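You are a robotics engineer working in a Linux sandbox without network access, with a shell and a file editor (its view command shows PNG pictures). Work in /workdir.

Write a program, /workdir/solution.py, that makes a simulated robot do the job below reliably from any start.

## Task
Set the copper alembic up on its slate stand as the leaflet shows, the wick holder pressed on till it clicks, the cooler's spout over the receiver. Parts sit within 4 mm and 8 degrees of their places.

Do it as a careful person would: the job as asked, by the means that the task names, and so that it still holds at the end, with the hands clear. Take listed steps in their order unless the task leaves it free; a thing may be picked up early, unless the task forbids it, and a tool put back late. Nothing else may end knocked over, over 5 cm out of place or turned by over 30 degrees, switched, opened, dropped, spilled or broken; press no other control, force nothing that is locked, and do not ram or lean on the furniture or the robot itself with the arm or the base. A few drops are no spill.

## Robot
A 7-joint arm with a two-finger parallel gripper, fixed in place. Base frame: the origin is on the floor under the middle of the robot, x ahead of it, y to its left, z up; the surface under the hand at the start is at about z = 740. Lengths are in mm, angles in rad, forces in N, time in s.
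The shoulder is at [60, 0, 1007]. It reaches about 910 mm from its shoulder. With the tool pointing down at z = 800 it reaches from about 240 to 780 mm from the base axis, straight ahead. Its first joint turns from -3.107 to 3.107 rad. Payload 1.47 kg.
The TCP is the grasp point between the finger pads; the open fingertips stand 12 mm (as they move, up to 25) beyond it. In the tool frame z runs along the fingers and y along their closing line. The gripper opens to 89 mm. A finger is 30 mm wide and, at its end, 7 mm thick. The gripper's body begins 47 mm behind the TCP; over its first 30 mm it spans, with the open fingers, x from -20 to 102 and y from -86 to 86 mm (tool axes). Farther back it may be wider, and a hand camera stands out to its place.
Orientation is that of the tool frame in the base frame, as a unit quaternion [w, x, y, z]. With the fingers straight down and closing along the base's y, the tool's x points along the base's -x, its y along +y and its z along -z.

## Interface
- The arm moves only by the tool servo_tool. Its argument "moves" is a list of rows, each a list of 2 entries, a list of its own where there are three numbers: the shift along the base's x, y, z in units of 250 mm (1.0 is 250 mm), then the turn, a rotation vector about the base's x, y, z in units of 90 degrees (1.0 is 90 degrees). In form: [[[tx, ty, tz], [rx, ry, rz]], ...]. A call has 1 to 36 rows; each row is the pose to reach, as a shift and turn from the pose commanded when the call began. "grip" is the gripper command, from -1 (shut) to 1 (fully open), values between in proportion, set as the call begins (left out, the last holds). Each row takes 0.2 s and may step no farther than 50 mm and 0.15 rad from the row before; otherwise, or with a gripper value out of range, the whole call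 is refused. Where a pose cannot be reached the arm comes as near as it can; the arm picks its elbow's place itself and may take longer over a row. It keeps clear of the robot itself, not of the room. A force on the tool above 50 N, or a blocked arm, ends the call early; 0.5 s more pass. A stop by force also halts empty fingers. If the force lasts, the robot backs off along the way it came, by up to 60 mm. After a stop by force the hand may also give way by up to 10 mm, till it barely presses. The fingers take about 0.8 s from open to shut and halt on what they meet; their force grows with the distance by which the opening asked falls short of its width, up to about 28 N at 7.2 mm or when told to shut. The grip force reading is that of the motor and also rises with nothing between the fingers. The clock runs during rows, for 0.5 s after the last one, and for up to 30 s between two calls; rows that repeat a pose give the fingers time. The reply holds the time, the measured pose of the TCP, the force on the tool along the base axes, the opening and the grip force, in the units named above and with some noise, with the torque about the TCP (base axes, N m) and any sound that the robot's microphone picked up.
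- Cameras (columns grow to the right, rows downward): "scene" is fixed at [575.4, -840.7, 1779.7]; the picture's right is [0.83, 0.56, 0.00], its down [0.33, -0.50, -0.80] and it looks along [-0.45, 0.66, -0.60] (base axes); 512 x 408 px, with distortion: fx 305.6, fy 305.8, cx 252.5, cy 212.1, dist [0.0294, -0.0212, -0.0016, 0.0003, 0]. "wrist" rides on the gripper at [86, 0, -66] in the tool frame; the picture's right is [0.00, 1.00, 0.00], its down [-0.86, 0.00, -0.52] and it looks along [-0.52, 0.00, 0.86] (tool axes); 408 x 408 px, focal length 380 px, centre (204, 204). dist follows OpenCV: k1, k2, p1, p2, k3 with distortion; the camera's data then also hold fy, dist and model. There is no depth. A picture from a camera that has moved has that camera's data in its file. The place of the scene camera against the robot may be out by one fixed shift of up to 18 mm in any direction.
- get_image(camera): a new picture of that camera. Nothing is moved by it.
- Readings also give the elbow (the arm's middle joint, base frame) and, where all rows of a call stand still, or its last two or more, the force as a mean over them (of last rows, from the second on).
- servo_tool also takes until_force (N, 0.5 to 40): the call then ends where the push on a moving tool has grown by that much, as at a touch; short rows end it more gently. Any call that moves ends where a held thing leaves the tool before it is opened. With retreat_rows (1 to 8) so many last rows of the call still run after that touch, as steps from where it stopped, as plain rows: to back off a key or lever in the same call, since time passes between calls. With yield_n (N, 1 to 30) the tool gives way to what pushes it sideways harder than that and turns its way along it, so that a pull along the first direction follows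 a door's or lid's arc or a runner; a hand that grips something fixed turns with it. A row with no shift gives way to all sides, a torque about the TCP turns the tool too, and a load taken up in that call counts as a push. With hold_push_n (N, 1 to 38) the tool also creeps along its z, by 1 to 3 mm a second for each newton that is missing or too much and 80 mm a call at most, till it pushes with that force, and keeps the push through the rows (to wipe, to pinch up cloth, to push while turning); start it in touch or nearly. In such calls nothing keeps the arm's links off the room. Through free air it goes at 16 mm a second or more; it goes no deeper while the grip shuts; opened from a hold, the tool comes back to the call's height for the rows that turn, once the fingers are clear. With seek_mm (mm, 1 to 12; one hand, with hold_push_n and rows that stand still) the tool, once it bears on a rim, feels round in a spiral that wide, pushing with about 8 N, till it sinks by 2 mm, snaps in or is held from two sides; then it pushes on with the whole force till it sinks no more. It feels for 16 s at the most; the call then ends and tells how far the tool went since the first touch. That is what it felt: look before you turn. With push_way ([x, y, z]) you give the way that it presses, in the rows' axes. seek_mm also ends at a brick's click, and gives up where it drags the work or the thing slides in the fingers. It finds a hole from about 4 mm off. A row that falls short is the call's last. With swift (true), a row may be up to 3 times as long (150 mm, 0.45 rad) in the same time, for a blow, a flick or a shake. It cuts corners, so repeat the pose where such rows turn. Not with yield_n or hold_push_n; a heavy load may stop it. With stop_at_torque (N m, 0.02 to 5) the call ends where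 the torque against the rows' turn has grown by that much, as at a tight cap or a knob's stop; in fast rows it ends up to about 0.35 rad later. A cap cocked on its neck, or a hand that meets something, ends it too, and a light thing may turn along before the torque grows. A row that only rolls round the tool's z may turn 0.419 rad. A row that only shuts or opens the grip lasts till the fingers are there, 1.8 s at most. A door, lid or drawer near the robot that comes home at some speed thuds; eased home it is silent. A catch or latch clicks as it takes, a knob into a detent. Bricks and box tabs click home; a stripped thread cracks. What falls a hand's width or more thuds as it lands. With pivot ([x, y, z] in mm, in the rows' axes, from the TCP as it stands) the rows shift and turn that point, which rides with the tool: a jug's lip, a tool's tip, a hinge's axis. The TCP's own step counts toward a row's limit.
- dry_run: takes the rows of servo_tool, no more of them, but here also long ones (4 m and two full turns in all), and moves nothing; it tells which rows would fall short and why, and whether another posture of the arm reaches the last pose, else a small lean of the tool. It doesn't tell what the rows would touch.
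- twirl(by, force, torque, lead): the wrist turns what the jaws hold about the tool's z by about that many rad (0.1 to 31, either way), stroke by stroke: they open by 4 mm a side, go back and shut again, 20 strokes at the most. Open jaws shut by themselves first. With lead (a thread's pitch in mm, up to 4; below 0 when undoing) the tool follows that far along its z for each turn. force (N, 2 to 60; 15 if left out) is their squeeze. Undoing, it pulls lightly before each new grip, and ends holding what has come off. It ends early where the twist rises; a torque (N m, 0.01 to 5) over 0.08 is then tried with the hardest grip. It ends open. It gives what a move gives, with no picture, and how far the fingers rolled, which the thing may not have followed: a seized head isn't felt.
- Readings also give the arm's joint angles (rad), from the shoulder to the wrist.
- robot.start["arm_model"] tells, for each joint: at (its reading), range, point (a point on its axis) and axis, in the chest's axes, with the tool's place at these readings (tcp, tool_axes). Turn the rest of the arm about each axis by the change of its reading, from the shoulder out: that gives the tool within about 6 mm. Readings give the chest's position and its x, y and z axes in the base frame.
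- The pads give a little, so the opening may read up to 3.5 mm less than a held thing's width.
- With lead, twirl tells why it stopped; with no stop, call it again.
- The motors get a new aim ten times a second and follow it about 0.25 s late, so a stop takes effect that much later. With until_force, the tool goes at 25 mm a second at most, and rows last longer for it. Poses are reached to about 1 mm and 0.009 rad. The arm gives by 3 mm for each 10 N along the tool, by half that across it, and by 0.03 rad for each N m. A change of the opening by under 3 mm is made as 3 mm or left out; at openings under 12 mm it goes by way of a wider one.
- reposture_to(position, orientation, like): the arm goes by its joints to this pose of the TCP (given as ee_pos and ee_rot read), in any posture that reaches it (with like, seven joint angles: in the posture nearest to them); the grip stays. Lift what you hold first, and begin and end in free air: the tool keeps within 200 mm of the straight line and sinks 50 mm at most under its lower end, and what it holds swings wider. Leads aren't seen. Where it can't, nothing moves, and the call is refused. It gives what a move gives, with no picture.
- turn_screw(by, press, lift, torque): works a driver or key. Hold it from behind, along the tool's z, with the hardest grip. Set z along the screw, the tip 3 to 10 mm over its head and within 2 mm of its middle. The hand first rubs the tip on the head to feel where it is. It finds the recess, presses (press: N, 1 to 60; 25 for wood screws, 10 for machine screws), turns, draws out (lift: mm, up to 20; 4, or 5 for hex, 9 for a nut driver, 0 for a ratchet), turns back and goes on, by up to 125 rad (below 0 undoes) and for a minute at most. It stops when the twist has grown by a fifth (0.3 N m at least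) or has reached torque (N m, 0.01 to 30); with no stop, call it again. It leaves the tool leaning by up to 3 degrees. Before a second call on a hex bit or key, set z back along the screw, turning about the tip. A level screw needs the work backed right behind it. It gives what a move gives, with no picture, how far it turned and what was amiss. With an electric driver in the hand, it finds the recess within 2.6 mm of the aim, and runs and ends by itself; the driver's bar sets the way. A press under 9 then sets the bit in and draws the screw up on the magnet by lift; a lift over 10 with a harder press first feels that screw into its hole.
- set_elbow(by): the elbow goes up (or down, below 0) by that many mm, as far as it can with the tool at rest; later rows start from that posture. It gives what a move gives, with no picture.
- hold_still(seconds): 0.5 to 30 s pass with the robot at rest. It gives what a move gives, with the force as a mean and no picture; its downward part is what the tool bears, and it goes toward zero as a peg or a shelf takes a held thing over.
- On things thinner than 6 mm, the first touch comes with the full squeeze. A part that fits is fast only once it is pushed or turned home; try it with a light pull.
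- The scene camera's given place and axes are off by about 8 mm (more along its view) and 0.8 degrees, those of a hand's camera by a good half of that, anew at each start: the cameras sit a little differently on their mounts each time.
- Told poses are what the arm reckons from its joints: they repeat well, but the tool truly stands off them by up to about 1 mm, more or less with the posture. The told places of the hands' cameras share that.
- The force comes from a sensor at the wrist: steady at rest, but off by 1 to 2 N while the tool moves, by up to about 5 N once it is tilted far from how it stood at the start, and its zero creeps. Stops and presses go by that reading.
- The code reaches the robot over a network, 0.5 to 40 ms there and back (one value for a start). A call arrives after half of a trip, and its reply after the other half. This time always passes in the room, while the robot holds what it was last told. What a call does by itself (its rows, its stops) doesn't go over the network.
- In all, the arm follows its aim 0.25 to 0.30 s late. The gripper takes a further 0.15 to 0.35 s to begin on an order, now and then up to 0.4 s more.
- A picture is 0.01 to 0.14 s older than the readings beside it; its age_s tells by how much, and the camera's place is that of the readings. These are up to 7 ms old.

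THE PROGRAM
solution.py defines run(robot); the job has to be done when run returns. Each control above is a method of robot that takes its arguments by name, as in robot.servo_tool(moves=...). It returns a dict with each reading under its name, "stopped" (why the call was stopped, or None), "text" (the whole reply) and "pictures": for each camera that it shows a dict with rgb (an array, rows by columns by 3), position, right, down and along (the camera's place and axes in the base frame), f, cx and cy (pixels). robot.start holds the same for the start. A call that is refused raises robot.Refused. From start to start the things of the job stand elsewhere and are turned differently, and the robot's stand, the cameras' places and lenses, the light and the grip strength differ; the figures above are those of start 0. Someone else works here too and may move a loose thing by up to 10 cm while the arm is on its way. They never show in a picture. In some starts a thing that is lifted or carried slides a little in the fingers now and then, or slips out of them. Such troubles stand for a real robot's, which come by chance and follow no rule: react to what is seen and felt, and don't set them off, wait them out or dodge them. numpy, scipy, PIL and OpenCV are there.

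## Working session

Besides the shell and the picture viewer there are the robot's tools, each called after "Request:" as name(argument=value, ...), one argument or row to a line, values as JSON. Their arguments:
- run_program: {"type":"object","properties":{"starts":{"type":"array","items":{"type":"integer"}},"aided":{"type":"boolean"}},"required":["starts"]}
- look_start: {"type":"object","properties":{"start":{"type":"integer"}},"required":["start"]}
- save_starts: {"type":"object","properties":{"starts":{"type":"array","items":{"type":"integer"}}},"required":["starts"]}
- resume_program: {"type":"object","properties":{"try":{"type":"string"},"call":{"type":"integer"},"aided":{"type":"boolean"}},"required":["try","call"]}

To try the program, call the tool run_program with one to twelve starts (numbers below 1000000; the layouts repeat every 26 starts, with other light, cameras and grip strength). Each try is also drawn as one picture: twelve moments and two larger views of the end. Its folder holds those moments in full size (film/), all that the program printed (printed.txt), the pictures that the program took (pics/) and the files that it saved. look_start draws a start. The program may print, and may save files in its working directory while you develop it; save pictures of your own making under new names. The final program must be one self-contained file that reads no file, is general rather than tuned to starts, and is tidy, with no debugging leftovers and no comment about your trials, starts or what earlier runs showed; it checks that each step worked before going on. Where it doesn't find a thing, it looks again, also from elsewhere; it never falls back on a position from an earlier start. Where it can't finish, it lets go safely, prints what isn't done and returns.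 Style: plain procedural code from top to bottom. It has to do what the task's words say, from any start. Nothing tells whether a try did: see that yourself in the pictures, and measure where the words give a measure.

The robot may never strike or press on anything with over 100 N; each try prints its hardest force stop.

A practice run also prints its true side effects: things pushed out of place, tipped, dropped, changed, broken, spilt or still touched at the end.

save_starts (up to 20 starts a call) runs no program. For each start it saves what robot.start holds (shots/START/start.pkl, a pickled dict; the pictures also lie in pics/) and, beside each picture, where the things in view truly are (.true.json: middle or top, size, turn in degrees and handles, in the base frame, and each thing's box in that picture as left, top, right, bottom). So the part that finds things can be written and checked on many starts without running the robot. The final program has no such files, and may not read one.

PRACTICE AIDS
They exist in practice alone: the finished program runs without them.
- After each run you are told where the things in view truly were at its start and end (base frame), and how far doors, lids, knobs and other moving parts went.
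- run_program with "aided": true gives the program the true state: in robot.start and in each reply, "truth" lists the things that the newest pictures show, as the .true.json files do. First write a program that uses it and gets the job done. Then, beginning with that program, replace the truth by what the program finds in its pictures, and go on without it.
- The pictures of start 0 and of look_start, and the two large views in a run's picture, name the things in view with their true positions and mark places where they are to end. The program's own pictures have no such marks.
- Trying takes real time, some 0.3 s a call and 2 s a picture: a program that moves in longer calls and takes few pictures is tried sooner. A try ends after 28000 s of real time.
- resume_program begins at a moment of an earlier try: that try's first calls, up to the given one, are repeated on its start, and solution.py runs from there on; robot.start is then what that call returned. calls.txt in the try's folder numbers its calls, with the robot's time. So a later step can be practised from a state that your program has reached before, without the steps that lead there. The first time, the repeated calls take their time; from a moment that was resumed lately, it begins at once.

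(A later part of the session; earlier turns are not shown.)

```bash
cd /workdir; ls -la . src; wc -l src/*; cat src/10_head.py src/20_shapes.py src/25_models.py
```

```text
.:
total 100
drwxr-xr-x  8 agent agent  4096 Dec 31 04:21 .
drwxr-xr-x 22 root  root   4096 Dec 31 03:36 ..
-rw-r--r--  1 agent agent  2782 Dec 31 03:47 base.py
-rw-r--r--  1 agent agent  3289 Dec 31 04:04 collect_body.py
-rw-r--r--  1 agent agent   940 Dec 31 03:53 crops.py
-rw-r--r--  1 agent agent  7964 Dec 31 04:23 dev.py
-rw-r--r--  1 agent agent   650 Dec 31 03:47 devtail.py
-rw-r--r--  1 agent agent  1451 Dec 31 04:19 gt.py
-rw-r--r--  1 agent agent   815 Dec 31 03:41 mosaic.py
drwxr-xr-x  2 agent agent  4096 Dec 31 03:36 pics
drwxr-xr-x 16 agent agent  4096 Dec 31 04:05 runs
-rw-r--r--  1 agent agent  4317 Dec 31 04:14 shapefit.py
drwxr-xr-x 28 agent agent  4096 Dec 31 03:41 shots
-rw-r--r--  1 agent agent 17663 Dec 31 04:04 solution.py
drwxr-xr-x  2 agent agent  4096 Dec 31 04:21 src
drwxr-xr-x  3 agent agent  4096 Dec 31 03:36 start0
-rw-r--r--  1 agent agent   666 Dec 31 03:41 tab.py
-rw-r--r--  1 agent agent  1740 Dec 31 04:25 testfind.py
drwxr-xr-x  2 agent agent  4096 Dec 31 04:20 v

src:
total 72
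drwxr-xr-x 2 agent agent  4096 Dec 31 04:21 .
drwxr-xr-x 8 agent agent  4096 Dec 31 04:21 ..
-rw-r--r-- 1 agent agent  2644 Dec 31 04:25 10_head.py
-rw-r--r-- 1 agent agent 10675 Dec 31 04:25 20_shapes.py
-rw-r--r-- 1 agent agent  5021 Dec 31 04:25 25_models.py
-rw-r--r-- 1 agent agent  9938 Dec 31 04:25 30_see.py
-rw-r--r-- 1 agent agent 12216 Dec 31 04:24 35_find.py
-rw-r--r-- 1 agent agent  5505 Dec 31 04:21 40_arm.py
-rw-r--r-- 1 agent agent  5644 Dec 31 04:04 45_move.py
   89 src/10_head.py
  203 src/20_shapes.py
   86 src/25_models.py
  183 src/30_see.py
  236 src/35_find.py
  115 src/40_arm.py
  128 src/45_move.py
 1040 total
"""Sets the copper alembic up on its slate stand, part by part, in the order of the leaflet.

Everything is found with the wrist camera by fitting the parts' known shapes to the edges in
its pictures. Lengths are in mm; poses are 4 x 4 matrices in the base frame.
"""
import functools
from types import SimpleNamespace

import cv2
import numpy as np
from scipy import ndimage
from scipy.spatial import cKDTree
from scipy.spatial.transform import Rotation

UP = np.array([0.0, 0.0, 1.0])
TABLE_Z = 740.0
BOARD_THICKNESS = 12.0
FULL_OPENING = 88.8
STRAIGHT_ELBOW = 0.6
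COLOURS = ["copper", "brass", "bluish", "steel", "black"]

job = SimpleNamespace()


class Trouble(Exception):
    """A step did not work out; the message says which."""


# ---------------------------------------------------------------- poses

def unit(v):
    return v / (np.linalg.norm(v, axis=-1, keepdims=True) + 1e-12)


def pose(place=(0, 0, 0), turn=(0, 0, 0)):
    """Pose, or stack of poses, from places and rotation vectors."""
    place, turn = np.broadcast_arrays(np.asarray(place, float), np.asarray(turn, float))
    T = np.zeros(place.shape[:-1] + (4, 4))
    T[..., :3, :3] = Rotation.from_rotvec(turn.reshape(-1, 3).copy()).as_matrix().reshape(T[..., :3, :3].shape)
    T[..., :3, 3] = place
    T[..., 3, 3] = 1
    return T


def carry(T, points):
    """Points of a frame, expressed in the frame that T is given in."""
    points = np.asarray(points, float)
    moved = points @ np.swapaxes(T[..., :3, :3], -1, -2)
    return moved + (T[..., :3, 3] if points.ndim == 1 or T.ndim == 2 else T[..., None, :3, 3])


def shifted(T, by):
    T = T.copy()
    T[..., :3, 3] += by
    return T


def nudged(T, step, pivot):
    """T shifted by step[:3] and turned by step[3:] about the pivot."""
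    return pose(pivot + step[:3], step[3:]) @ shifted(T, -pivot)


def turn_between(A, B):
    """Rotation vector, in base axes, that takes pose A's axes to B's."""
    return Rotation.from_matrix(B[..., :3, :3] @ np.swapaxes(A[..., :3, :3], -1, -2)).as_rotvec()


def angle_between(a, b):
    return np.arccos(np.clip((unit(a) * unit(b)).sum(-1), -1, 1))


def tilt_of(T):
    return np.degrees(angle_between(T[..., :3, 2], UP))


def heading_of(T):
    return np.arctan2(T[..., 1, 0], T[..., 0, 0])


def leaning(lean, heading):
    """Rotation vectors that tip the vertical by lean toward the compass direction heading."""
    lean, heading = np.broadcast_arrays(lean, heading)
    return np.stack([-np.sin(heading) * lean, np.cos(heading) * lean, 0.0 * lean], -1)


def combinations(*ranges):
    return [a.ravel() for a in np.meshgrid(*ranges, indexing="ij")]


# ---------------------------------------------------------------- shapes

def piece(kind, **fields):
    empty = np.zeros((0, 3))
    blank = dict(skin=None, crease=empty, crease_way=empty, crease_normal=empty)
    return SimpleNamespace(kind=kind, **{**blank, **fields})


def gap_map(section):
    """Distance from a turned piece, its hollows filled, by radius and height in half millimetres."""
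    filled = np.maximum.accumulate(section[:, ::-1], axis=1)[:, ::-1]
    filled = np.pad(filled, ((160, 160), (0, 160))) > 0
    return (ndimage.distance_transform_edt(~filled) - ndimage.distance_transform_edt(filled))[::2, ::2] / 4


def turned(outline, at=(0, 0, 0)):
    """A lathe-turned piece. Its outline runs (radius, height) outward from the foot, up and back in;
    a word in it names the material from there on."""
    corners, materials = [], []
    for entry in outline:
        if isinstance(entry, str):
            material = entry
        else:
            corners.append(entry)
            materials.append(material)
    corners, materials = np.array(corners, float), np.array(materials[1:])
    ways = np.diff(corners, axis=0)
    normals = unit(ways[:, ::-1] * [1, -1])
    sharp = (angle_between(normals[:-1], normals[1:]) > 0.55) | (materials[:-1] != materials[1:])
    blend = np.r_[normals[:1], unit(normals[:-1] + normals[1:]), normals[-1:]]
    is_crease = np.r_[True, sharp, True]
    rows, smooth = [], []
    for i, way in enumerate(ways):
        count = int(np.ceil(np.linalg.norm(way) / 2.2))
        share = (np.arange(count)[:, None] + 0.5) / count
        first, last = (normals[i] if is_crease[j] else blend[j] for j in (i, i + 1))
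        rows.append(np.c_[corners[i] + share * way, unit(first + share * (last - first))])
        smooth += [True] * (count - 1) + [not is_crease[i + 1]]
    rows = np.concatenate(rows)

    def spun(flat, count):
        turn = np.arange(count) * 2 * np.pi / count
        r, z = np.broadcast_arrays(flat[..., :1], flat[..., 1:] + 0 * turn)
        return np.stack([r * np.cos(turn), r * np.sin(turn), z], -1)

    circles = [(corners[i], blend[i], max(16, int(2.2 * corners[i, 0])))
               for i in np.flatnonzero(is_crease & (corners[:, 0] > 1))]
    section = np.zeros((int(corners[:, 1].max() * 4) + 3, int(corners[:, 0].max() * 4) + 3), np.uint8)
    cv2.fillPoly(section, [np.rint(corners * 4).astype(np.int32)], 1)
    around = 48 if corners[:, 0].max() > 12 else 24
    return piece("turned", at=np.array(at, float), corners=corners, section=section, materials=materials,
                 gaps=gap_map(section), skin=spun(rows[:, :2], around) + at, skin_normal=spun(rows[:, 2:], around),
                 smooth=np.array(smooth[:-1]),
                 crease=np.concatenate([spun(c, n) for c, _, n in circles]) + at,
                 crease_way=np.concatenate([np.cross(UP, spun(np.array([1.0, 0]), n)) for _, _, n in circles]),
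                 crease_normal=np.concatenate([spun(b, n) for _, b, n in circles]))


def tube(material, radius, path):
    """A thin tube along a path of (x, z) points."""
    path = np.array(path, float)
    run = np.r_[0, np.cumsum(np.linalg.norm(np.diff(path, axis=0), axis=1))]
    at = np.linspace(1, run[-1] - 1, int(run[-1] / 2))
    centres = np.c_[np.interp(at, run, path[:, 0]), 0 * at, np.interp(at, run, path[:, 1])]
    across = np.cross(unit(np.gradient(centres, axis=0)), [0, 1, 0])
    turn = np.arange(16)[:, None] * np.pi / 8
    normals = across[:, None] * np.cos(turn) + np.sin(turn) * [0, 1, 0]
    return piece("tube", centres=centres, radius=radius, skin=centres[:, None] + radius * normals, skin_normal=normals,
                 smooth=np.zeros(len(at) - 1, bool), material=material, tree=cKDTree(centres))


def slab(low, high):
    """A box, seen by its top and bottom edges."""
    low, high = np.array(low, float), np.array(high, float)
    points, ways, normals = [], [], []
    for long, side, level in zip(*combinations([0, 1], [0, 1], [0, 1])):
        line = np.tile([low, high][level], (int((high - low)[long] / 5), 1))
        line[:, long] = np.linspace(low[long] + 3, high[long] - 3, len(line))
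        line[:, 1 - long] = [low, high][side][1 - long]
        points.append(line)
        ways.append(0 * line + np.eye(3)[long])
        normals.append(0 * line + unit(np.eye(3)[1 - long] * (2 * side - 1) + UP))
    return piece("slab", low=low, high=high, crease=np.concatenate(points), crease_way=np.concatenate(ways),
                 crease_normal=np.concatenate(normals))


def surface_dots(shape, count):
    """Evenly spread dots on the outside of a piece, its mouths capped: places, normals, materials, area of each."""
    if shape.kind == "tube":
        rows = np.linspace(0, len(shape.skin) - 1, count // 2).astype(int)
        columns = 7 * np.arange(len(rows)) % 16
        area = 4 * np.pi * shape.radius * len(shape.skin) / len(rows)
        return shape.skin[rows, columns], shape.skin_normal[rows, columns], [shape.material] * len(rows), area
    heights = shape.corners[:, 1]
    last = heights.argmax()
    first = np.flatnonzero(heights[:last] == heights.min())[-1]
    corners = np.r_[[[0, heights.min()]], shape.corners[first:last + 1], [[0, heights.max()]]]
    materials = shape.materials[np.clip(np.arange(first - 1, last + 1), 0, last - 1)]
    fine = np.linspace(0, len(corners) - 1, 50 * (len(corners) - 1) + 1)
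    r, z = (np.interp(fine, np.arange(len(corners)), corners[:, k]) for k in (0, 1))
    areas = np.cumsum(np.pi * (r[1:] + r[:-1]) * np.hypot(np.diff(r), np.diff(z)))
    at = np.searchsorted(areas, (np.arange(count) + 0.5) / count * areas[-1])
    turn = np.arange(count) * 2.39996
    outward = np.c_[np.cos(turn), np.sin(turn), 0 * turn]
    normals = unit(outward * np.diff(z)[at, None] - UP * np.diff(r)[at, None])
    return shape.at + outward * r[at, None] + UP * z[at, None], normals, materials[at // 50], areas[-1] / count


def model(*pieces, **fields):
    """A rigid thing made of pieces, with dots on its surface and the ball that holds it."""
    dots, normals, materials, areas = [], [], [], []
    for shape in pieces:
        if shape.kind == "slab":
            found = np.stack(combinations(*zip(shape.low, shape.high)), 1), np.zeros((8, 3)), ["plain"] * 8, 0.0
        else:
            found = surface_dots(shape, 260 if shape is pieces[0] else 50)
        for collected, new in zip((dots, normals, materials), found):
            collected.append(new)
        areas += [found[3]] * len(found[0])
    dots = np.concatenate(dots)
    middle = UP * (dots[:, 2].min() + dots[:, 2].max()) / 2
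    colours = np.array([COLOURS.index(m) if m in COLOURS else -1 for m in np.concatenate(materials)])
    return SimpleNamespace(pieces=pieces, dots=dots, normals=np.concatenate(normals), areas=np.array(areas),
                           colours=colours, colour=np.bincount(colours + 1, minlength=2)[1:].argmax(), middle=middle,
                           size=np.linalg.norm(dots - middle, axis=1).max() + 1, **fields)


def gap_to(shape, points):
    """Distance of points (model frame) from a piece; below zero inside it."""
    if shape.kind == "slab":
        over = np.maximum(shape.low - points, points - shape.high)
        return np.linalg.norm(np.maximum(over, 0), axis=1) + np.minimum(over.max(1), 0)
    if shape.kind == "tube":
        return shape.tree.query(points)[0] - shape.radius
    local = points - shape.at
    cell = np.c_[2 * local[:, 2] + 80.5, 2 * np.hypot(local[:, 0], local[:, 1]) + 0.5]
    within = np.clip(cell, 0, np.array(shape.gaps.shape) - 1)
    return shape.gaps[tuple(within.astype(int).T)] + np.abs(cell - within).max(1) / 3


def is_inside(shape, points):
    if shape.kind == "slab":
        return ((points > shape.low) & (points < shape.high)).all(-1)
    local = points - shape.at
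    rows, columns = shape.section.shape
    r = np.minimum(np.hypot(local[..., 0], local[..., 1]) * 4 + 0.5, columns - 1).astype(int)
    z = np.clip(local[..., 2] * 4 + 0.5, -1, rows - 1).astype(int)
    return shape.section[z, r] > 0


def is_hidden(thing, points, eye):
    """Which points (model frame) the model's own solid hides from the eye."""
    hidden = np.zeros(len(points), bool)
    rays = unit(eye - points)
    for shape in thing.pieces:
        if shape.kind == "tube":
            continue
        if shape.kind == "slab":
            centre, size = (shape.low + shape.high) / 2, np.linalg.norm(shape.high - shape.low) / 2
            steps = np.array([1.5, 4, 9, 20, 45])
        else:
            radius, height = shape.corners.max(0)
            foot = shape.corners[:, 1].min()
            centre, size = shape.at + UP * (height + foot) / 2, np.hypot(radius, (height - foot) / 2)
            steps = np.arange(0, 2 * size, 1.4)
        nearest = ((centre - points) * rays).sum(1)
        miss = np.linalg.norm(centre - points - nearest[:, None] * rays, axis=1)
        test = np.flatnonzero((miss < size) & (nearest > -size) & ~hidden)
        begin = np.maximum(nearest[test] - size, 0)[:, None]
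        samples = points[test, None] + (begin + steps)[..., None] * rays[test, None]
        hidden[test] = is_inside(shape, samples).any(1)
    return hidden


def visible_edges(thing, eye):
    """Points on the creases and outlines that the eye (model frame) sees, each with the normal
    of the plane through the eye that touches the edge there."""
    points, planes, normals = [], [], []
    for shape in thing.pieces:
        across = unit(np.cross(shape.crease_way, shape.crease - eye))
        points.append(shape.crease)
        planes.append(across * np.where((across * shape.crease_normal).sum(1, keepdims=True) < 0, -1, 1))
        normals.append(shape.crease_normal)
        if shape.skin is None:
            continue
        facing = ((eye - shape.skin) * shape.skin_normal).sum(2)
        for axis in (0, 1):
            beside = np.roll(facing, -1, axis)
            flips = facing * beside < 0
            if axis == 0:
                flips &= np.r_[shape.smooth, False][:, None]
            i, j = np.nonzero(flips)
            k, m = (i + 1, j) if axis == 0 else (i, (j + 1) % facing.shape[1])
            share = (facing[i, j] / (facing[i, j] - beside[i, j]))[:, None]
            normal = unit(shape.skin_normal[i, j] * (1 - share) + shape.skin_normal[k, m] * share)
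            points.append(shape.skin[i, j] * (1 - share) + shape.skin[k, m] * share)
            planes.append(normal)
            normals.append(normal)
    points, planes, normals = (np.concatenate(a) for a in (points, planes, normals))
    seen = ~is_hidden(thing, points + 0.5 * normals, eye)
    return points[seen], planes[seen]


# ---------------------------------------------------------------- the kit

SLATE = 17.5


def ring(inner, outer, top, chamfer, along):
    return turned(["brass", (inner, SLATE), (outer, SLATE), (outer, top), (inner + chamfer, top),
                   (inner, top - chamfer), (inner, SLATE)], (along, 0, 0))


def pipe_end(along, level):
    return turned(["brass", (0, 0), (3, 0), (4, 1.5), (4, 13), (6.9, 13), (6.9, 18.3), (4.8, 18.3)], (along, 0, level))


def post(along, top):
    return turned(["wood", (0, 0), (10.9, 0), (10.9, top), (0, top)], (along, 0, -3))


STAND = model(
    slab((-139.6, -54.6, 1), (139.6, 54.6, SLATE)),
    ring(21, 24.6, 24, 1.2, -85), ring(29.5, 34.1, 27, 2, -85), ring(19.2, 22.6, 26, 1.2, 105),
    turned(["brass", (0, SLATE), (22, SLATE), (22, 23.8), (10.9, 23.8), (10.9, 80.3), (34, 80.3), (34, 99), (31.8, 99),
            (29.7, 97), (29.7, 85.3), (0, 85.3)], (45, 0, 0)))
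BOARD = model(slab((-340, -150, -12), (340, 130, 0)))
POSTS = model(post(-65, 86.3), post(65, 16.3))
POSTS_ON_BOARD = pose([5, 95, 3])
LEAFLET = model(slab((-210, 0, -40), (210, 297, 0)))
LEAFLET_SLOPE = np.radians(63)

# The parts, in the leaflet's order. A part's origin is the middle of its foot; zones are the stretches
# (radius, from height, to height) where the fingers may take it; it rests on a base at the given place,
# which it enters by depth.
PARTS = {
    "burner": model(
        turned(["bluish", (0, 0), (20, 0), (20, 17.5), (10.1, 23.9), "glass", (10.1, 31.9), (7.3, 31.9), (7.3, 23.9),
                (0, 23.9)]),
        zones=[(20, 1, 17.5), (10, 24, 32)], base="stand", place=(-85, 0, SLATE), depth=7),
    "wick holder": model(
        turned(["brass", (0, 0), (5.7, 0), (6.5, 0.8), (6.5, 8), (11, 8), (11, 15.8), (10, 16.8), (2.7, 16.8),
                "cotton", (2.7, 23.3), (0, 23.3)]),
        zones=[(11, 8, 16)], base="burner", place=(0, 0, 24), depth=8),
    "stove": model(
        turned(["black", (25.4, 0), (28.1, 0), (28.1, 64), (26.8, 64), (25.4, 62.6), (25.4, 0)]),
        zones=[(28, 2, 64)], base="stand", place=(-85, 0, SLATE), depth=10),
    "boiler": model(
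        turned(["copper", (0, 0), (23.5, 0), (25, 1.6), (25, 6), (31, 6), (37.2, 14), (40.3, 22), (41.9, 30),
                (41.6, 38), (39.7, 46), (35.5, 54), (29.2, 60), (22.9, 64.2), (22.9, 82), (22.2, 82), (20.5, 80.3),
                (20.5, 64), (0, 64)]),
        zones=[(23, 64.5, 82)], base="stove", place=(0, 0, 58), depth=6),
    "column": model(
        turned(["copper", (0, 0), (18.1, 0), (19.5, 1.4), (19.5, 10), "brass", (24.9, 10), (24.9, 14), (22.9, 14),
                "copper", (22.9, 58), (21.8, 58), (20.3, 56.5), (20.3, 18), (0, 18)]),
        zones=[(23, 14.5, 58)], base="boiler", place=(0, 0, 72), depth=10),
    "herb insert": model(
        turned(["steel", (0, 0), (18.1, 0), (19.1, 1), (19.1, 22.1), (18, 22.1), "bluish", (18, 23.3), (2.4, 23.3),
                "steel", (2.4, 40), (6.5, 40), (6.5, 51), (5.5, 52), (0, 52)]),
        zones=[(6.5, 40, 51.5), (19, 1, 22)], base="column", place=(0, 0, 18), depth=40),
    "dome": model(
        turned(["copper", (0, 30), (16.7, 22), (16.7, 0), (18.3, 0), (19.7, 1.4), (19.7, 9), (22.9, 9), (27.1, 15),
                (28.1, 21), (28.1, 27), (25.7, 33), (21.7, 39), (15.3, 45), (10.2, 49), (8.1, 51.8), "brass",
                (8.1, 65.9), (6.6, 65.9), (4.6, 63.9), (4.6, 51.8), (0, 51.8)]),
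        zones=[(8, 52, 66), (28, 19, 28)], base="column", place=(0, 0, 49), depth=9),
    "receiver": model(
        turned(["glass", (0, 0), (18.1, 0), (18.1, 20.1), "bluish", (18.1, 32), "glass", (18.1, 50), (15.5, 50),
                (15.5, 3), (0, 3)]),
        zones=[(18, 2, 50)], base="stand", place=(105, 0, SLATE), depth=9),
    "cooler": model(
        turned(["copper", (0, 0), (28, 0), (29, 1), (29, 74), (27.5, 74), (26.1, 72.5), (26.1, 4.2), (0, 4.2)]),
        tube("brass", 2.8, [(29, 9.5), (52, 7.2), (57.7, 2.7)]),
        zones=[(29, 2, 74)], base="stand", place=(45, 0, 85.3), depth=14),
    "coil": model(
        turned(["copper", (0, 0), (23.5, 0), (24.5, 1), (24.5, 4.1), (24.3, 7), (24.3, 58), (23.3, 60), (21.3, 61),
                (18.3, 58), (4.9, 58), (4.9, 82.2), "brass", (8.1, 82.2), (8.1, 104.1), (6.6, 104.1), (4.6, 102.1),
                (4.6, 88), (0, 88)]),
        zones=[(8, 82.5, 104)], base="cooler", place=(0, 0, 4.2), depth=70),
    "pipe": model(
        tube("copper", 4.8, [(-65, 88), (-65, 105.3), (-62, 113.6), (-53.1, 117.6), (-30.3, 117.6), (58, 66.6),
                             (62.9, 61), (65, 55), (65, 18)]),
        pipe_end(-65, 70), pipe_end(65, 0),
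        zones=[], base="coil", place=(-65, 0, 91), depth=13),
}
SPOUT = model(PARTS["cooler"].pieces[1])
THINGS = {"stand": STAND, "board": BOARD, "posts": POSTS, "leaflet": LEAFLET, **PARTS}
LOOKALIKES = [(["copper"], ["boiler", "column", "dome", "cooler", "coil"]), (["black"], ["stove"]),
              (["bluish", "steel"], ["burner", "herb insert", "receiver"]), (["brass"], ["wick holder"])]
LIKELY = 0.6
```

```bash
cd /workdir; cat src/30_see.py src/35_find.py
```

```text
# ---------------------------------------------------------------- pictures

def make_view(picture):
    """A wrist picture with its colour gradients and the pose that the camera was told to have."""
    rgb = picture["rgb"].astype(np.float32) / 255
    told = pose(picture["position"])
    told[:3, :3] = Rotation.from_matrix(np.c_[picture["right"], picture["down"], picture["along"]]).as_matrix()
    mix = np.array([[0.33, 0.33, 0.33], [2.0, -2.0, 0], [0.75, 0.75, -1.5]], np.float32)
    channels = cv2.GaussianBlur(rgb @ mix.T, (0, 0), 0.7)
    level = cv2.GaussianBlur(channels[..., 0], (0, 0), 4)[..., None] + 0.08
    return SimpleNamespace(rgb=rgb, told=told, f=picture["f"], middle=np.array([picture["cx"], picture["cy"]]) - 0.5,
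                           across=cv2.Scharr(channels, -1, 1, 0) / (32 * level),
                           downward=cv2.Scharr(channels, -1, 0, 1) / (32 * level),
                           tool=told @ np.linalg.inv(job.mount), opening=job.opening)


def camera_of(view):
    return view.told @ job.mount_error


def project(view, points):
    """Pixel places and depths of points."""
    camera = camera_of(view)
    local = (points - camera[:3, 3]) @ camera[:3, :3]
    depth = np.maximum(local[..., 2], 1)
    return view.middle + view.f * local[..., :2] / depth[..., None], depth


def sample(image, pixels):
    flat = pixels.reshape(-1, 2).astype(np.float32)
    padded = np.resize(flat, (len(flat) // 512 + 1, 512, 2)) if len(flat) else np.zeros((1, 1, 2), np.float32)
    values = cv2.remap(image, padded, None, cv2.INTER_LINEAR)
    return values.reshape((-1,) + image.shape[2:])[:len(flat)].reshape(pixels.shape[:-1] + image.shape[2:])


def open_pixels(view):
    """1 where the picture shows the room, 0 on the fingers and along its border."""
    mask = np.zeros(view.rgb.shape[:2], np.uint8)
    mask[3:-3, 3:-3] = 1
    tip, half = fingertip(view.opening), view.opening / 2
    for side in (-1, 1):
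        for thick, ahead, behind in ((8, 1, 14), (15, -11, 60)):
            corners = np.stack(combinations([-17, 17], side * np.array([half - 1.2, half + thick]),
                                            [tip + ahead, tip - behind]), 1)
            pixels = project(view, carry(view.tool, corners))[0]
            cv2.fillConvexPoly(mask, cv2.convexHull(np.rint(pixels).astype(np.int32)), 0)
    return mask


def edge_strength(across, downward, nx, ny):
    """From 0 to 1, how clearly the colour gradients show an edge with the normal (nx, ny)."""
    crossing, lengthwise = across * nx + downward * ny, across * ny - downward * nx
    crossing, lengthwise = (np.sqrt(np.einsum("...c,...c->...", g, g)) for g in (crossing, lengthwise))
    strength = np.maximum(crossing - 0.7 * lengthwise, 0)
    return strength / (strength + 0.06)


def edge_evidence(thing, T, view, others, reach, most=260):
    """For the model's edge points in a view: the edge strength along each point's normal, in half
    pixels up to reach either way, and how many pixels a shift of each point moves its edge."""
    camera = camera_of(view)
    eye = camera[:3, 3]
    points, planes = visible_edges(thing, carry(np.linalg.inv(T), eye))
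    every = np.linspace(0, len(points) - 1, min(most, len(points))).astype(int)
    points, planes = carry(T, points[every]), planes[every] @ T[:3, :3].T
    pixels, depth = project(view, points)
    keep = sample(view.open, pixels) > 0
    for other, at in others:
        back = np.linalg.inv(at)
        keep[keep] = ~is_hidden(other, carry(back, points[keep] + 0.7 * planes[keep]), carry(back, eye))
    points, planes, pixels, depth = points[keep], planes[keep], pixels[keep], depth[keep]
    flat = planes @ camera[:3, :2]
    normals = unit(flat)
    probes = pixels[:, None] + np.arange(-2 * reach, 2 * reach + 1)[:, None] / 2 * normals[:, None]
    nx, ny = (normals[:, None, k, None].astype(np.float32) for k in (0, 1))
    strength = edge_strength(sample(view.across, probes), sample(view.downward, probes), nx, ny)
    gain = planes * (view.f / depth / np.linalg.norm(flat, axis=1))[:, None]
    return SimpleNamespace(points=points, gain=gain, strength=strength, pixels=pixels, normals=normals)


def rigid_gain(evidence, pivot):
    """Pixels by which each edge moves for a small shift and turn about the pivot."""
    return np.c_[evidence.gain, np.cross(evidence.points - pivot, evidence.gain)]


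def nearest_peaks(strength, spread):
    """Offset in pixels and strength of the likeliest edge along each normal."""
    middle = strength.shape[1] // 2
    before, here, after = strength[:, :-2], strength[:, 1:-1], strength[:, 2:]
    offsets = (np.arange(1, 2 * middle) - middle) / 2
    merit = here * ((here >= before) & (here > after)) * np.exp(-0.5 * (offsets / spread) ** 2)
    rows, best = np.arange(len(here)), merit.argmax(1)
    a, b, c = before[rows, best], here[rows, best], after[rows, best]
    return offsets[best] + np.clip((c - a) / (2 * np.maximum(2 * b - a - c, 1e-6)), -0.5, 0.5) / 2, merit[rows, best]


def best_guess(strength, gain, spread, start):
    """The step, within about spread of start, that lays the edges on the strongest gradients."""
    random = np.random.default_rng(0)
    middle = strength.shape[1] // 2
    rows = np.arange(len(strength))[:, None] * strength.shape[1]
    mean, covariance = start, np.diag(spread ** 2)
    for blur in (4.0, 3.0, 2.0, 1.5, 1.0, 0.7):
        soft = cv2.GaussianBlur(strength, (0, 0), sigmaX=blur, sigmaY=0.01)
        soft -= soft.mean(1, keepdims=True)
        soft[:, [0, -1]] = 0
        steps = random.multivariate_normal(mean, covariance, 300, method="eigh")
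        steps[0] = mean
        columns = np.clip(2 * gain @ steps.T + middle + 0.5, 0, 2 * middle).astype(int)
        merit = soft.ravel()[rows + columns].mean(0) - 0.002 * (((steps - start) / spread) ** 2).sum(1)
        elite = steps[np.argsort(-merit)[:25]]
        mean, covariance = elite[:8].mean(0), 1.2 * np.cov(elite.T) + np.diag((0.04 * spread) ** 2)
    return mean


def least_squares(strength, gain, spread, start, width):
    """The step that best lays the edges on their nearest peaks, held loosely to start."""
    offsets, merit = nearest_peaks(strength, width)
    step = np.zeros(len(spread))
    for _ in range(4):
        weights = merit / (1 + ((offsets - gain @ step) / (0.45 * width)) ** 2) ** 2 * 0.5
        step = np.linalg.solve(gain.T @ (gain * weights[:, None]) + np.diag(spread ** -2.0),
                               gain.T @ (weights * offsets) + start / spread ** 2)
    return step


def edge_support(strength):
    """How much stronger the gradient is on the model's edges than beside them."""
    middle = strength.shape[1] // 2
    if len(strength) < 15:
        return 0.0
    return float((strength[:, middle - 1:middle + 2].max(1) - 0.6 * strength.mean(1)).mean())


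def fit(thing, T, views, spread, others=(), axes=None, rounds=(10, 6, -2, -1.5, -1.2)):
    """Fits a model's pose to the edges in the views. The pose may change by about spread (three
    shifts, three turns, along the given axes). A round is a search so many pixels wide or, when
    negative, a fine adjustment. Returns the pose and its edge support."""
    start, spread = T, np.maximum(np.array(spread, float), 1e-5)
    basis = np.kron(np.eye(2), np.eye(3) if axes is None else axes)
    for k, width in enumerate(rounds):
        pivot = carry(T, thing.middle)
        evidence = [edge_evidence(thing, T, view, others, max(width, 4), 140 if width > 0 else 320) for view in views]
        strength = np.concatenate([e.strength for e in evidence])
        if len(strength) < 15:
            return T, 0.0
        gain = np.concatenate([rigid_gain(e, pivot) for e in evidence]) @ basis
        if width > 0:
            step = best_guess(strength, gain, spread * (1 if k == 0 else 0.5), np.zeros(6))
        else:
            home = np.r_[carry(start, thing.middle) - pivot, turn_between(T, start)] @ basis
            step = least_squares(strength, gain, spread, home, -width)
        T = nudged(T, basis @ step, pivot)
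    return T, edge_support(np.concatenate([edge_evidence(thing, T, view, others, 4).strength for view in views]))


def calibrate(sightings, rounds):
    """Fits the camera's seat on the hand together with the poses of things that stood still, each given as
    (model, pose, views, spread). Returns their poses."""
    poses = [T for _, T, _, _ in sightings]
    spread = np.maximum(np.concatenate([[4, 4, 9, 0.008, 0.008, 0.008]] + [s[3] for s in sightings]), 1e-4)
    for k, width in enumerate(rounds):
        strength, gain, home = [], [], np.zeros(len(spread))
        for n, (thing, start, views, _) in enumerate(sightings):
            pivot, own = carry(poses[n], thing.middle), slice(6 * n + 6, 6 * n + 12)
            home[own] = np.r_[carry(start, thing.middle) - pivot, turn_between(poses[n], start)]
            for view in views:
                evidence = edge_evidence(thing, poses[n], view, (), max(width, 4), 150 if width > 0 else 500)
                camera = camera_of(view)
                rows = np.zeros((len(evidence.points), len(spread)))
                rows[:, :6] = -rigid_gain(evidence, camera[:3, 3]) @ np.kron(np.eye(2), camera[:3, :3])
                rows[:, own] = rigid_gain(evidence, pivot)
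                strength.append(evidence.strength)
                gain.append(rows)
        strength, gain = np.concatenate(strength), np.concatenate(gain)
        if width > 0:
            step = best_guess(strength, gain, spread * 0.7 ** k, 0 * home)
        else:
            home[:6] = -np.r_[job.mount_error[:3, 3], turn_between(np.eye(4), job.mount_error)]
            step = least_squares(strength, gain, spread, home, -width)
        job.mount_error = job.mount_error @ pose(step[:3], step[3:6])
        poses = [nudged(T, step[6 * n + 6:6 * n + 12], carry(T, sightings[n][0].middle)) for n, T in enumerate(poses)]
    return poses
# ---------------------------------------------------------------- finding things

def others_than(*names):
    """The things, as (model, pose), whose places are known."""
    return [(THINGS[name], T) for name, T in job.poses.items() if name not in names]


def hiders(name):
    """The known things that may stand between the camera and the named one."""
    return others_than(name, job.held, "board", "leaflet")


def soft_step(value, width):
    return np.clip(value / width, -1, 1)


def colour_maps(view):
    """For each of COLOURS, from -1 to 1, how much each pixel looks like it; the slate counts as grey."""
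    rgb = cv2.GaussianBlur(view.rgb, (0, 0), 0.6)
    level = np.log(rgb / job.slate_colour + 0.12)
    red, yellow, light = level[..., 0] - level[..., 1], level[..., 1] - level[..., 2], level.mean(2)
    coppery = red - 0.45 * yellow
    glare = np.where(rgb[..., 1] > 0.92, 0, -1)
    maps = [np.maximum(glare, np.minimum(soft_step(coppery - 0.12, 0.06), soft_step(red - 0.27, 0.06))),
            np.maximum(glare, np.minimum(soft_step(0.2 - coppery, 0.06), soft_step(yellow - 0.5, 0.08))),
            soft_step(-yellow - 0.04, 0.1).clip(-0.4),
            np.minimum(soft_step(0.07 - yellow, 0.05), soft_step(light - 0.3, 0.2)).clip(-0.1),
            np.minimum(soft_step(-0.4 - light, 0.15), soft_step(0.4 - red, 0.06)).clip(-0.4)]
    return (np.stack(maps, -1) * view.open[..., None]).astype(np.float16)


def edge_maps(view):
    """For eight directions of the edge normal: how much stronger such an edge is near each pixel than around it."""
    maps = []
    for turn in np.arange(8) * np.pi / 8:
        strength = edge_strength(view.across, view.downward, float(np.cos(turn)), float(np.sin(turn))) * view.open
        maps.append(cv2.GaussianBlur(strength, (0, 0), 1.3) - 0.7 * cv2.GaussianBlur(strength, (0, 0), 6))
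    return np.stack(maps, -1).astype(np.float16)


def fill_hull(mask, view, points):
    pixels, depth = project(view, points.reshape(-1, 3))
    if depth.min() > 20:
        cv2.fillConvexPoly(mask, cv2.convexHull(np.rint(pixels).astype(np.int32)), 1)


def blank_out(views, things):
    """Takes the pixels that the things explain out of the views' colour maps."""
    for view in views:
        rounded, flat = np.zeros((2,) + view.open.shape, np.uint8)
        for thing, T in things:
            pixel, depth = project(view, carry(T, thing.middle))
            if np.abs(pixel - view.middle).max() > 260 + 1.5 * view.f * thing.size / depth or thing is BOARD:
                continue
            for shape in thing.pieces:
                if shape.kind == "slab":
                    fill_hull(flat, view, carry(T, np.stack(combinations(*zip(shape.low - 2, shape.high + 2)), 1)))
                    continue
                for row in range(0, len(shape.skin) - 1, 3):
                    fill_hull(rounded, view, carry(T, shape.skin[row:row + 4]))
        view.colours[cv2.dilate(rounded, np.ones((3, 3), np.uint8)) > 0] = 0
        view.colours[flat > 0, COLOURS.index("steel")] = 0


def looked_up(maps, view, points, channels):
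    pixels = np.clip(project(view, points)[0] + 0.5, 0, len(maps) - 1).astype(int)
    return maps[pixels[..., 1], pixels[..., 0], channels].astype(np.float32)


def colour_match(thing, poses, views, every=1):
    """For each pose: the area over which the thing's colours are seen where it would show them, less the
    area where they are not, as a share of its usual area."""
    used = np.flatnonzero(thing.colours >= 0)[::every]
    colours = thing.colours[used]
    weights = thing.areas[used] * np.where(colours == thing.colour, 1, 2)
    dots = carry(poses, thing.dots[used])
    area, looks = np.zeros((2, len(poses)))
    for view in views:
        toward = unit(camera_of(view)[:3, 3] - carry(poses, thing.middle))
        facing = np.maximum(np.einsum("hi,hij->hj", toward, poses[:, :3, :3]) @ thing.normals[used].T, 0) * weights
        values = looked_up(view.colours, view, dots, colours)
        area += (facing * values).sum(1)
        looks += 0.3 + 0.7 * (values != 0).mean(1)
    return 4 * area / (looks * weights.sum())


@functools.cache
def outline_table(name):
    """A round part's edge points and their normals, as seen from 31 angles off its axis."""
    thing = model(PARTS[name].pieces[0])
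    table = []
    for angle in np.linspace(0.02, np.pi - 0.02, 31):
        edges = np.hstack(visible_edges(thing, thing.middle + 330 * np.array([np.sin(angle), 0, np.cos(angle)])))
        table.append(edges[np.linspace(0, len(edges) - 1, 70).astype(int)])
    return np.array(table)


def edge_match(name, poses, views):
    """For each pose: how well a round part's edges lie on edges of the views."""
    total = np.zeros(len(poses))
    for view in views:
        camera = camera_of(view)
        toward = np.einsum("hi,hij->hj", unit(camera[:3, 3] - carry(poses, PARTS[name].middle)), poses[:, :3, :3])
        edges = outline_table(name)[np.rint(np.arccos(toward[:, 2]) * 30 / np.pi).astype(int)]
        facing = poses @ pose(turn=np.arctan2(toward[:, 1], toward[:, 0])[:, None] * UP)
        normals = edges[..., 3:] @ (np.swapaxes(facing[:, :3, :3], 1, 2) @ camera[:3, :2])
        ways = np.rint(np.arctan2(normals[..., 1], normals[..., 0]) * 8 / np.pi).astype(int) % 8
        total += looked_up(view.edges, view, carry(facing, edges[..., :3]), ways).mean(1)
    return total / len(views)


def ground_under(points):
    """Height of the table, board or slate under the points."""
    local = carry(np.linalg.inv(job.poses["stand"]), points)
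    height = np.full(points.shape[:-1], -BOARD_THICKNESS)
    for shape in (BOARD.pieces[0], STAND.pieces[0]):
        height[((local[..., :2] > shape.low[:2]) & (local[..., :2] < shape.high[:2])).all(-1)] = shape.high[2]
    return height + job.poses["stand"][2, 3]


def resting_poses(thing, guesses):
    """Poses on the ground from rows of: x and y of the middle, lift, and two components of the lean."""
    poses = pose(guesses[:, :3] * [1, 1, 0], np.c_[guesses[:, 3:], 0 * guesses[:, 0]]) @ pose(-thing.middle)
    dots = carry(poses, thing.dots[:260:3])
    return shifted(poses, ((ground_under(dots) - dots[..., 2]).max(1) + guesses[:, 2])[:, None] * UP)


def views_of(point, views, margin, most):
    """The nearest views that show the point well inside their open pixels, slanted ones first."""
    ranked = []
    for view in views:
        pixels, depth = project(view, point + margin * np.r_[np.eye(3), -np.eye(3)])
        share = sample(view.open, pixels).mean()
        steep = angle_between(camera_of(view)[:3, 3] - point, UP) < 0.3
        if share > 0.6 and depth.min() > 30:
            ranked.append((depth.mean() / share ** 2 * (1 + 0.4 * steep), len(ranked), view))
    return [view for _, _, view in sorted(ranked)[:most]]


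def colour_spots(colours, views, centre, reach):
    """Places around the centre pose where the views agree on a patch of the colours a little above the ground."""
    x, y = np.meshgrid(*[np.arange(-r, r + 1, 5.0) for r in reach])
    ground = carry(centre, np.c_[x.ravel(), y.ravel(), 0 * x.ravel()])
    ground[:, 2] = ground_under(ground)
    votes, seen = np.zeros((2, 2, len(ground)))
    for view in views:
        maps = view.colours.astype(np.float32)
        found = np.sqrt(cv2.GaussianBlur(maps[..., colours].max(2).clip(0), (0, 0), 6))
        clear = cv2.GaussianBlur(np.abs(maps).max(2), (0, 0), 6)
        for k, height in enumerate((12, 28)):
            pixels = project(view, ground + height * UP)[0]
            votes[k] += sample(found, pixels)
            seen[k] += sample(clear, pixels)
    share = (votes / (seen + 1)).max(0).reshape(x.shape)
    share = cv2.GaussianBlur(share, (0, 0), 2) - cv2.GaussianBlur(share, (0, 0), 12)
    peaks = (share == ndimage.maximum_filter(share, 9)) & (share > 0.05)
    peaks = np.flatnonzero(peaks.ravel() & (distance_to(ground + 20 * UP, others_than(job.held)) > 3))
    return ground[peaks[np.argsort(-share.ravel()[peaks])][:8]]


def likely_poses(name, spot, views):
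    """Up to three differently turned resting poses near the spot that match the views best."""
    thing = PARTS[name]
    leans = [(0, 0)] + [(lean, heading) for lean, count in ((26, 7), (58, 10), (90, 14), (118, 10))
                        for heading in np.arange(count) * 360 / count]
    leans = leaning(*np.radians(leans).T)[:, :2]
    i, x, y = combinations(np.arange(len(leans)), *[np.linspace(-1, 1, 5) * min(0.6 * thing.size, 20)] * 2)
    guesses = np.c_[spot[0] + x, spot[1] + y, 0 * x, leans[i]].reshape(len(leans), -1, 5)
    match = colour_match(thing, resting_poses(thing, guesses.reshape(-1, 5)), views, 3).reshape(len(leans), -1)
    if match.max() < 0.06:
        return []
    guesses, match = guesses[np.arange(len(leans)), match.argmax(1)], match.max(1)
    guesses, random = guesses[np.r_[0, 0, 1 + np.argsort(-match[1:])]], np.random.default_rng(0)
    for scale, kept in ((1.2, 30), (1.0, 24), (0.7, 14), (0.5, 10), (0.35, 8), (0.2, 8)):
        guesses = guesses[:kept]
        tries = guesses[:, None] + random.normal(size=(kept, 36, 5)) * [4.5, 4.5, 1, 0.15, 0.15] * scale
        tries[:, 0], tries[:2, :, 3:] = guesses, 0
        poses = resting_poses(thing, tries.reshape(-1, 5))
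        match = edge_match(name, poses, views) + 0.2 * colour_match(thing, poses, views, 3).clip(max=0.9)
        match = match.reshape(kept, -1) - 0.001 * tries[..., 2] ** 2
        order = np.r_[0, 1, 2 + np.argsort(-match[2:].max(1))]
        guesses, match = tries[order, match.argmax(1)[order]], match.max(1)[order]
    chosen = []
    for T in resting_poses(thing, guesses[np.argsort(-match)][:(match > 0.72 * match.max()).sum()]):
        if all(angle_between(T[:3, 2], other[:3, 2]) > 0.25 for other in chosen):
            chosen.append(T)
    return chosen[:3]


def judge(name, T, views, spread, **options):
    """Fits a part's pose from T; returns it with its merit, which is about 1 where the part truly is."""
    thing = THINGS[name]
    T, support = fit(thing, T, views, spread, hiders(name), **options)
    return T, 2 * support + 0.25 * min(colour_match(thing, T[None], views)[0], 0.9)


def with_spout_found(T, views):
    """The cooler's pose turned about its axis to where the pictures show the spout."""
    poses = T @ pose(turn=np.radians(np.arange(0, 360, 3))[:, None] * UP)
    return poses[colour_match(SPOUT, poses, views).argmax()]


def offers_at(spot, names, views):
    """(merit, name, pose) for those of the parts that may be at the spot."""
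    views = views_of(spot + 20 * UP, views, 28, 4)
    offers = []
    for name in names if len(views) > 1 else ():
        for T in likely_poses(name, spot, views):
            lean = 0.08 if tilt_of(T) > 1 else 0.02
            T = with_spout_found(T, views) if name == "cooler" else T
            T, merit = judge(name, T, views, [2.5, 2.5, 2, lean, lean, 0.1], rounds=(6, -2, -1.5))
            offers.append((merit + 0.04 * (tilt_of(T) < 3), name, T))
    return offers


def find_parts(names, views, centre, reach):
    """Searches the views for the named parts around a centre pose and notes the poses of those it finds."""
    for name in names:
        job.poses.pop(name, None)
    for view in views:
        view.colours, view.edges = colour_maps(view), edge_maps(view)
    blank_out(views, others_than(job.held))
    for colours, group in LOOKALIKES:
        tried, offers = [], []
        for enough in (0.85, 0.75, LIKELY):
            wanted = [name for name in group if name in names and name not in job.poses]
            for spot in colour_spots([COLOURS.index(c) for c in colours], views, centre, reach) if wanted else ():
                if all(np.linalg.norm(spot - old) > 8 for old in tried):
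                    tried.append(spot)
                    offers += offers_at(spot, wanted, views)
            for merit, name, T in sorted(offers, key=lambda offer: -offer[0]):
                if merit < enough or name in job.poses:
                    continue
                if (distance_to(carry(T, PARTS[name].dots), others_than(job.held)) < -4).mean() < 0.04:
                    job.poses[name] = T
                    blank_out(views, [(PARTS[name], T)])
```

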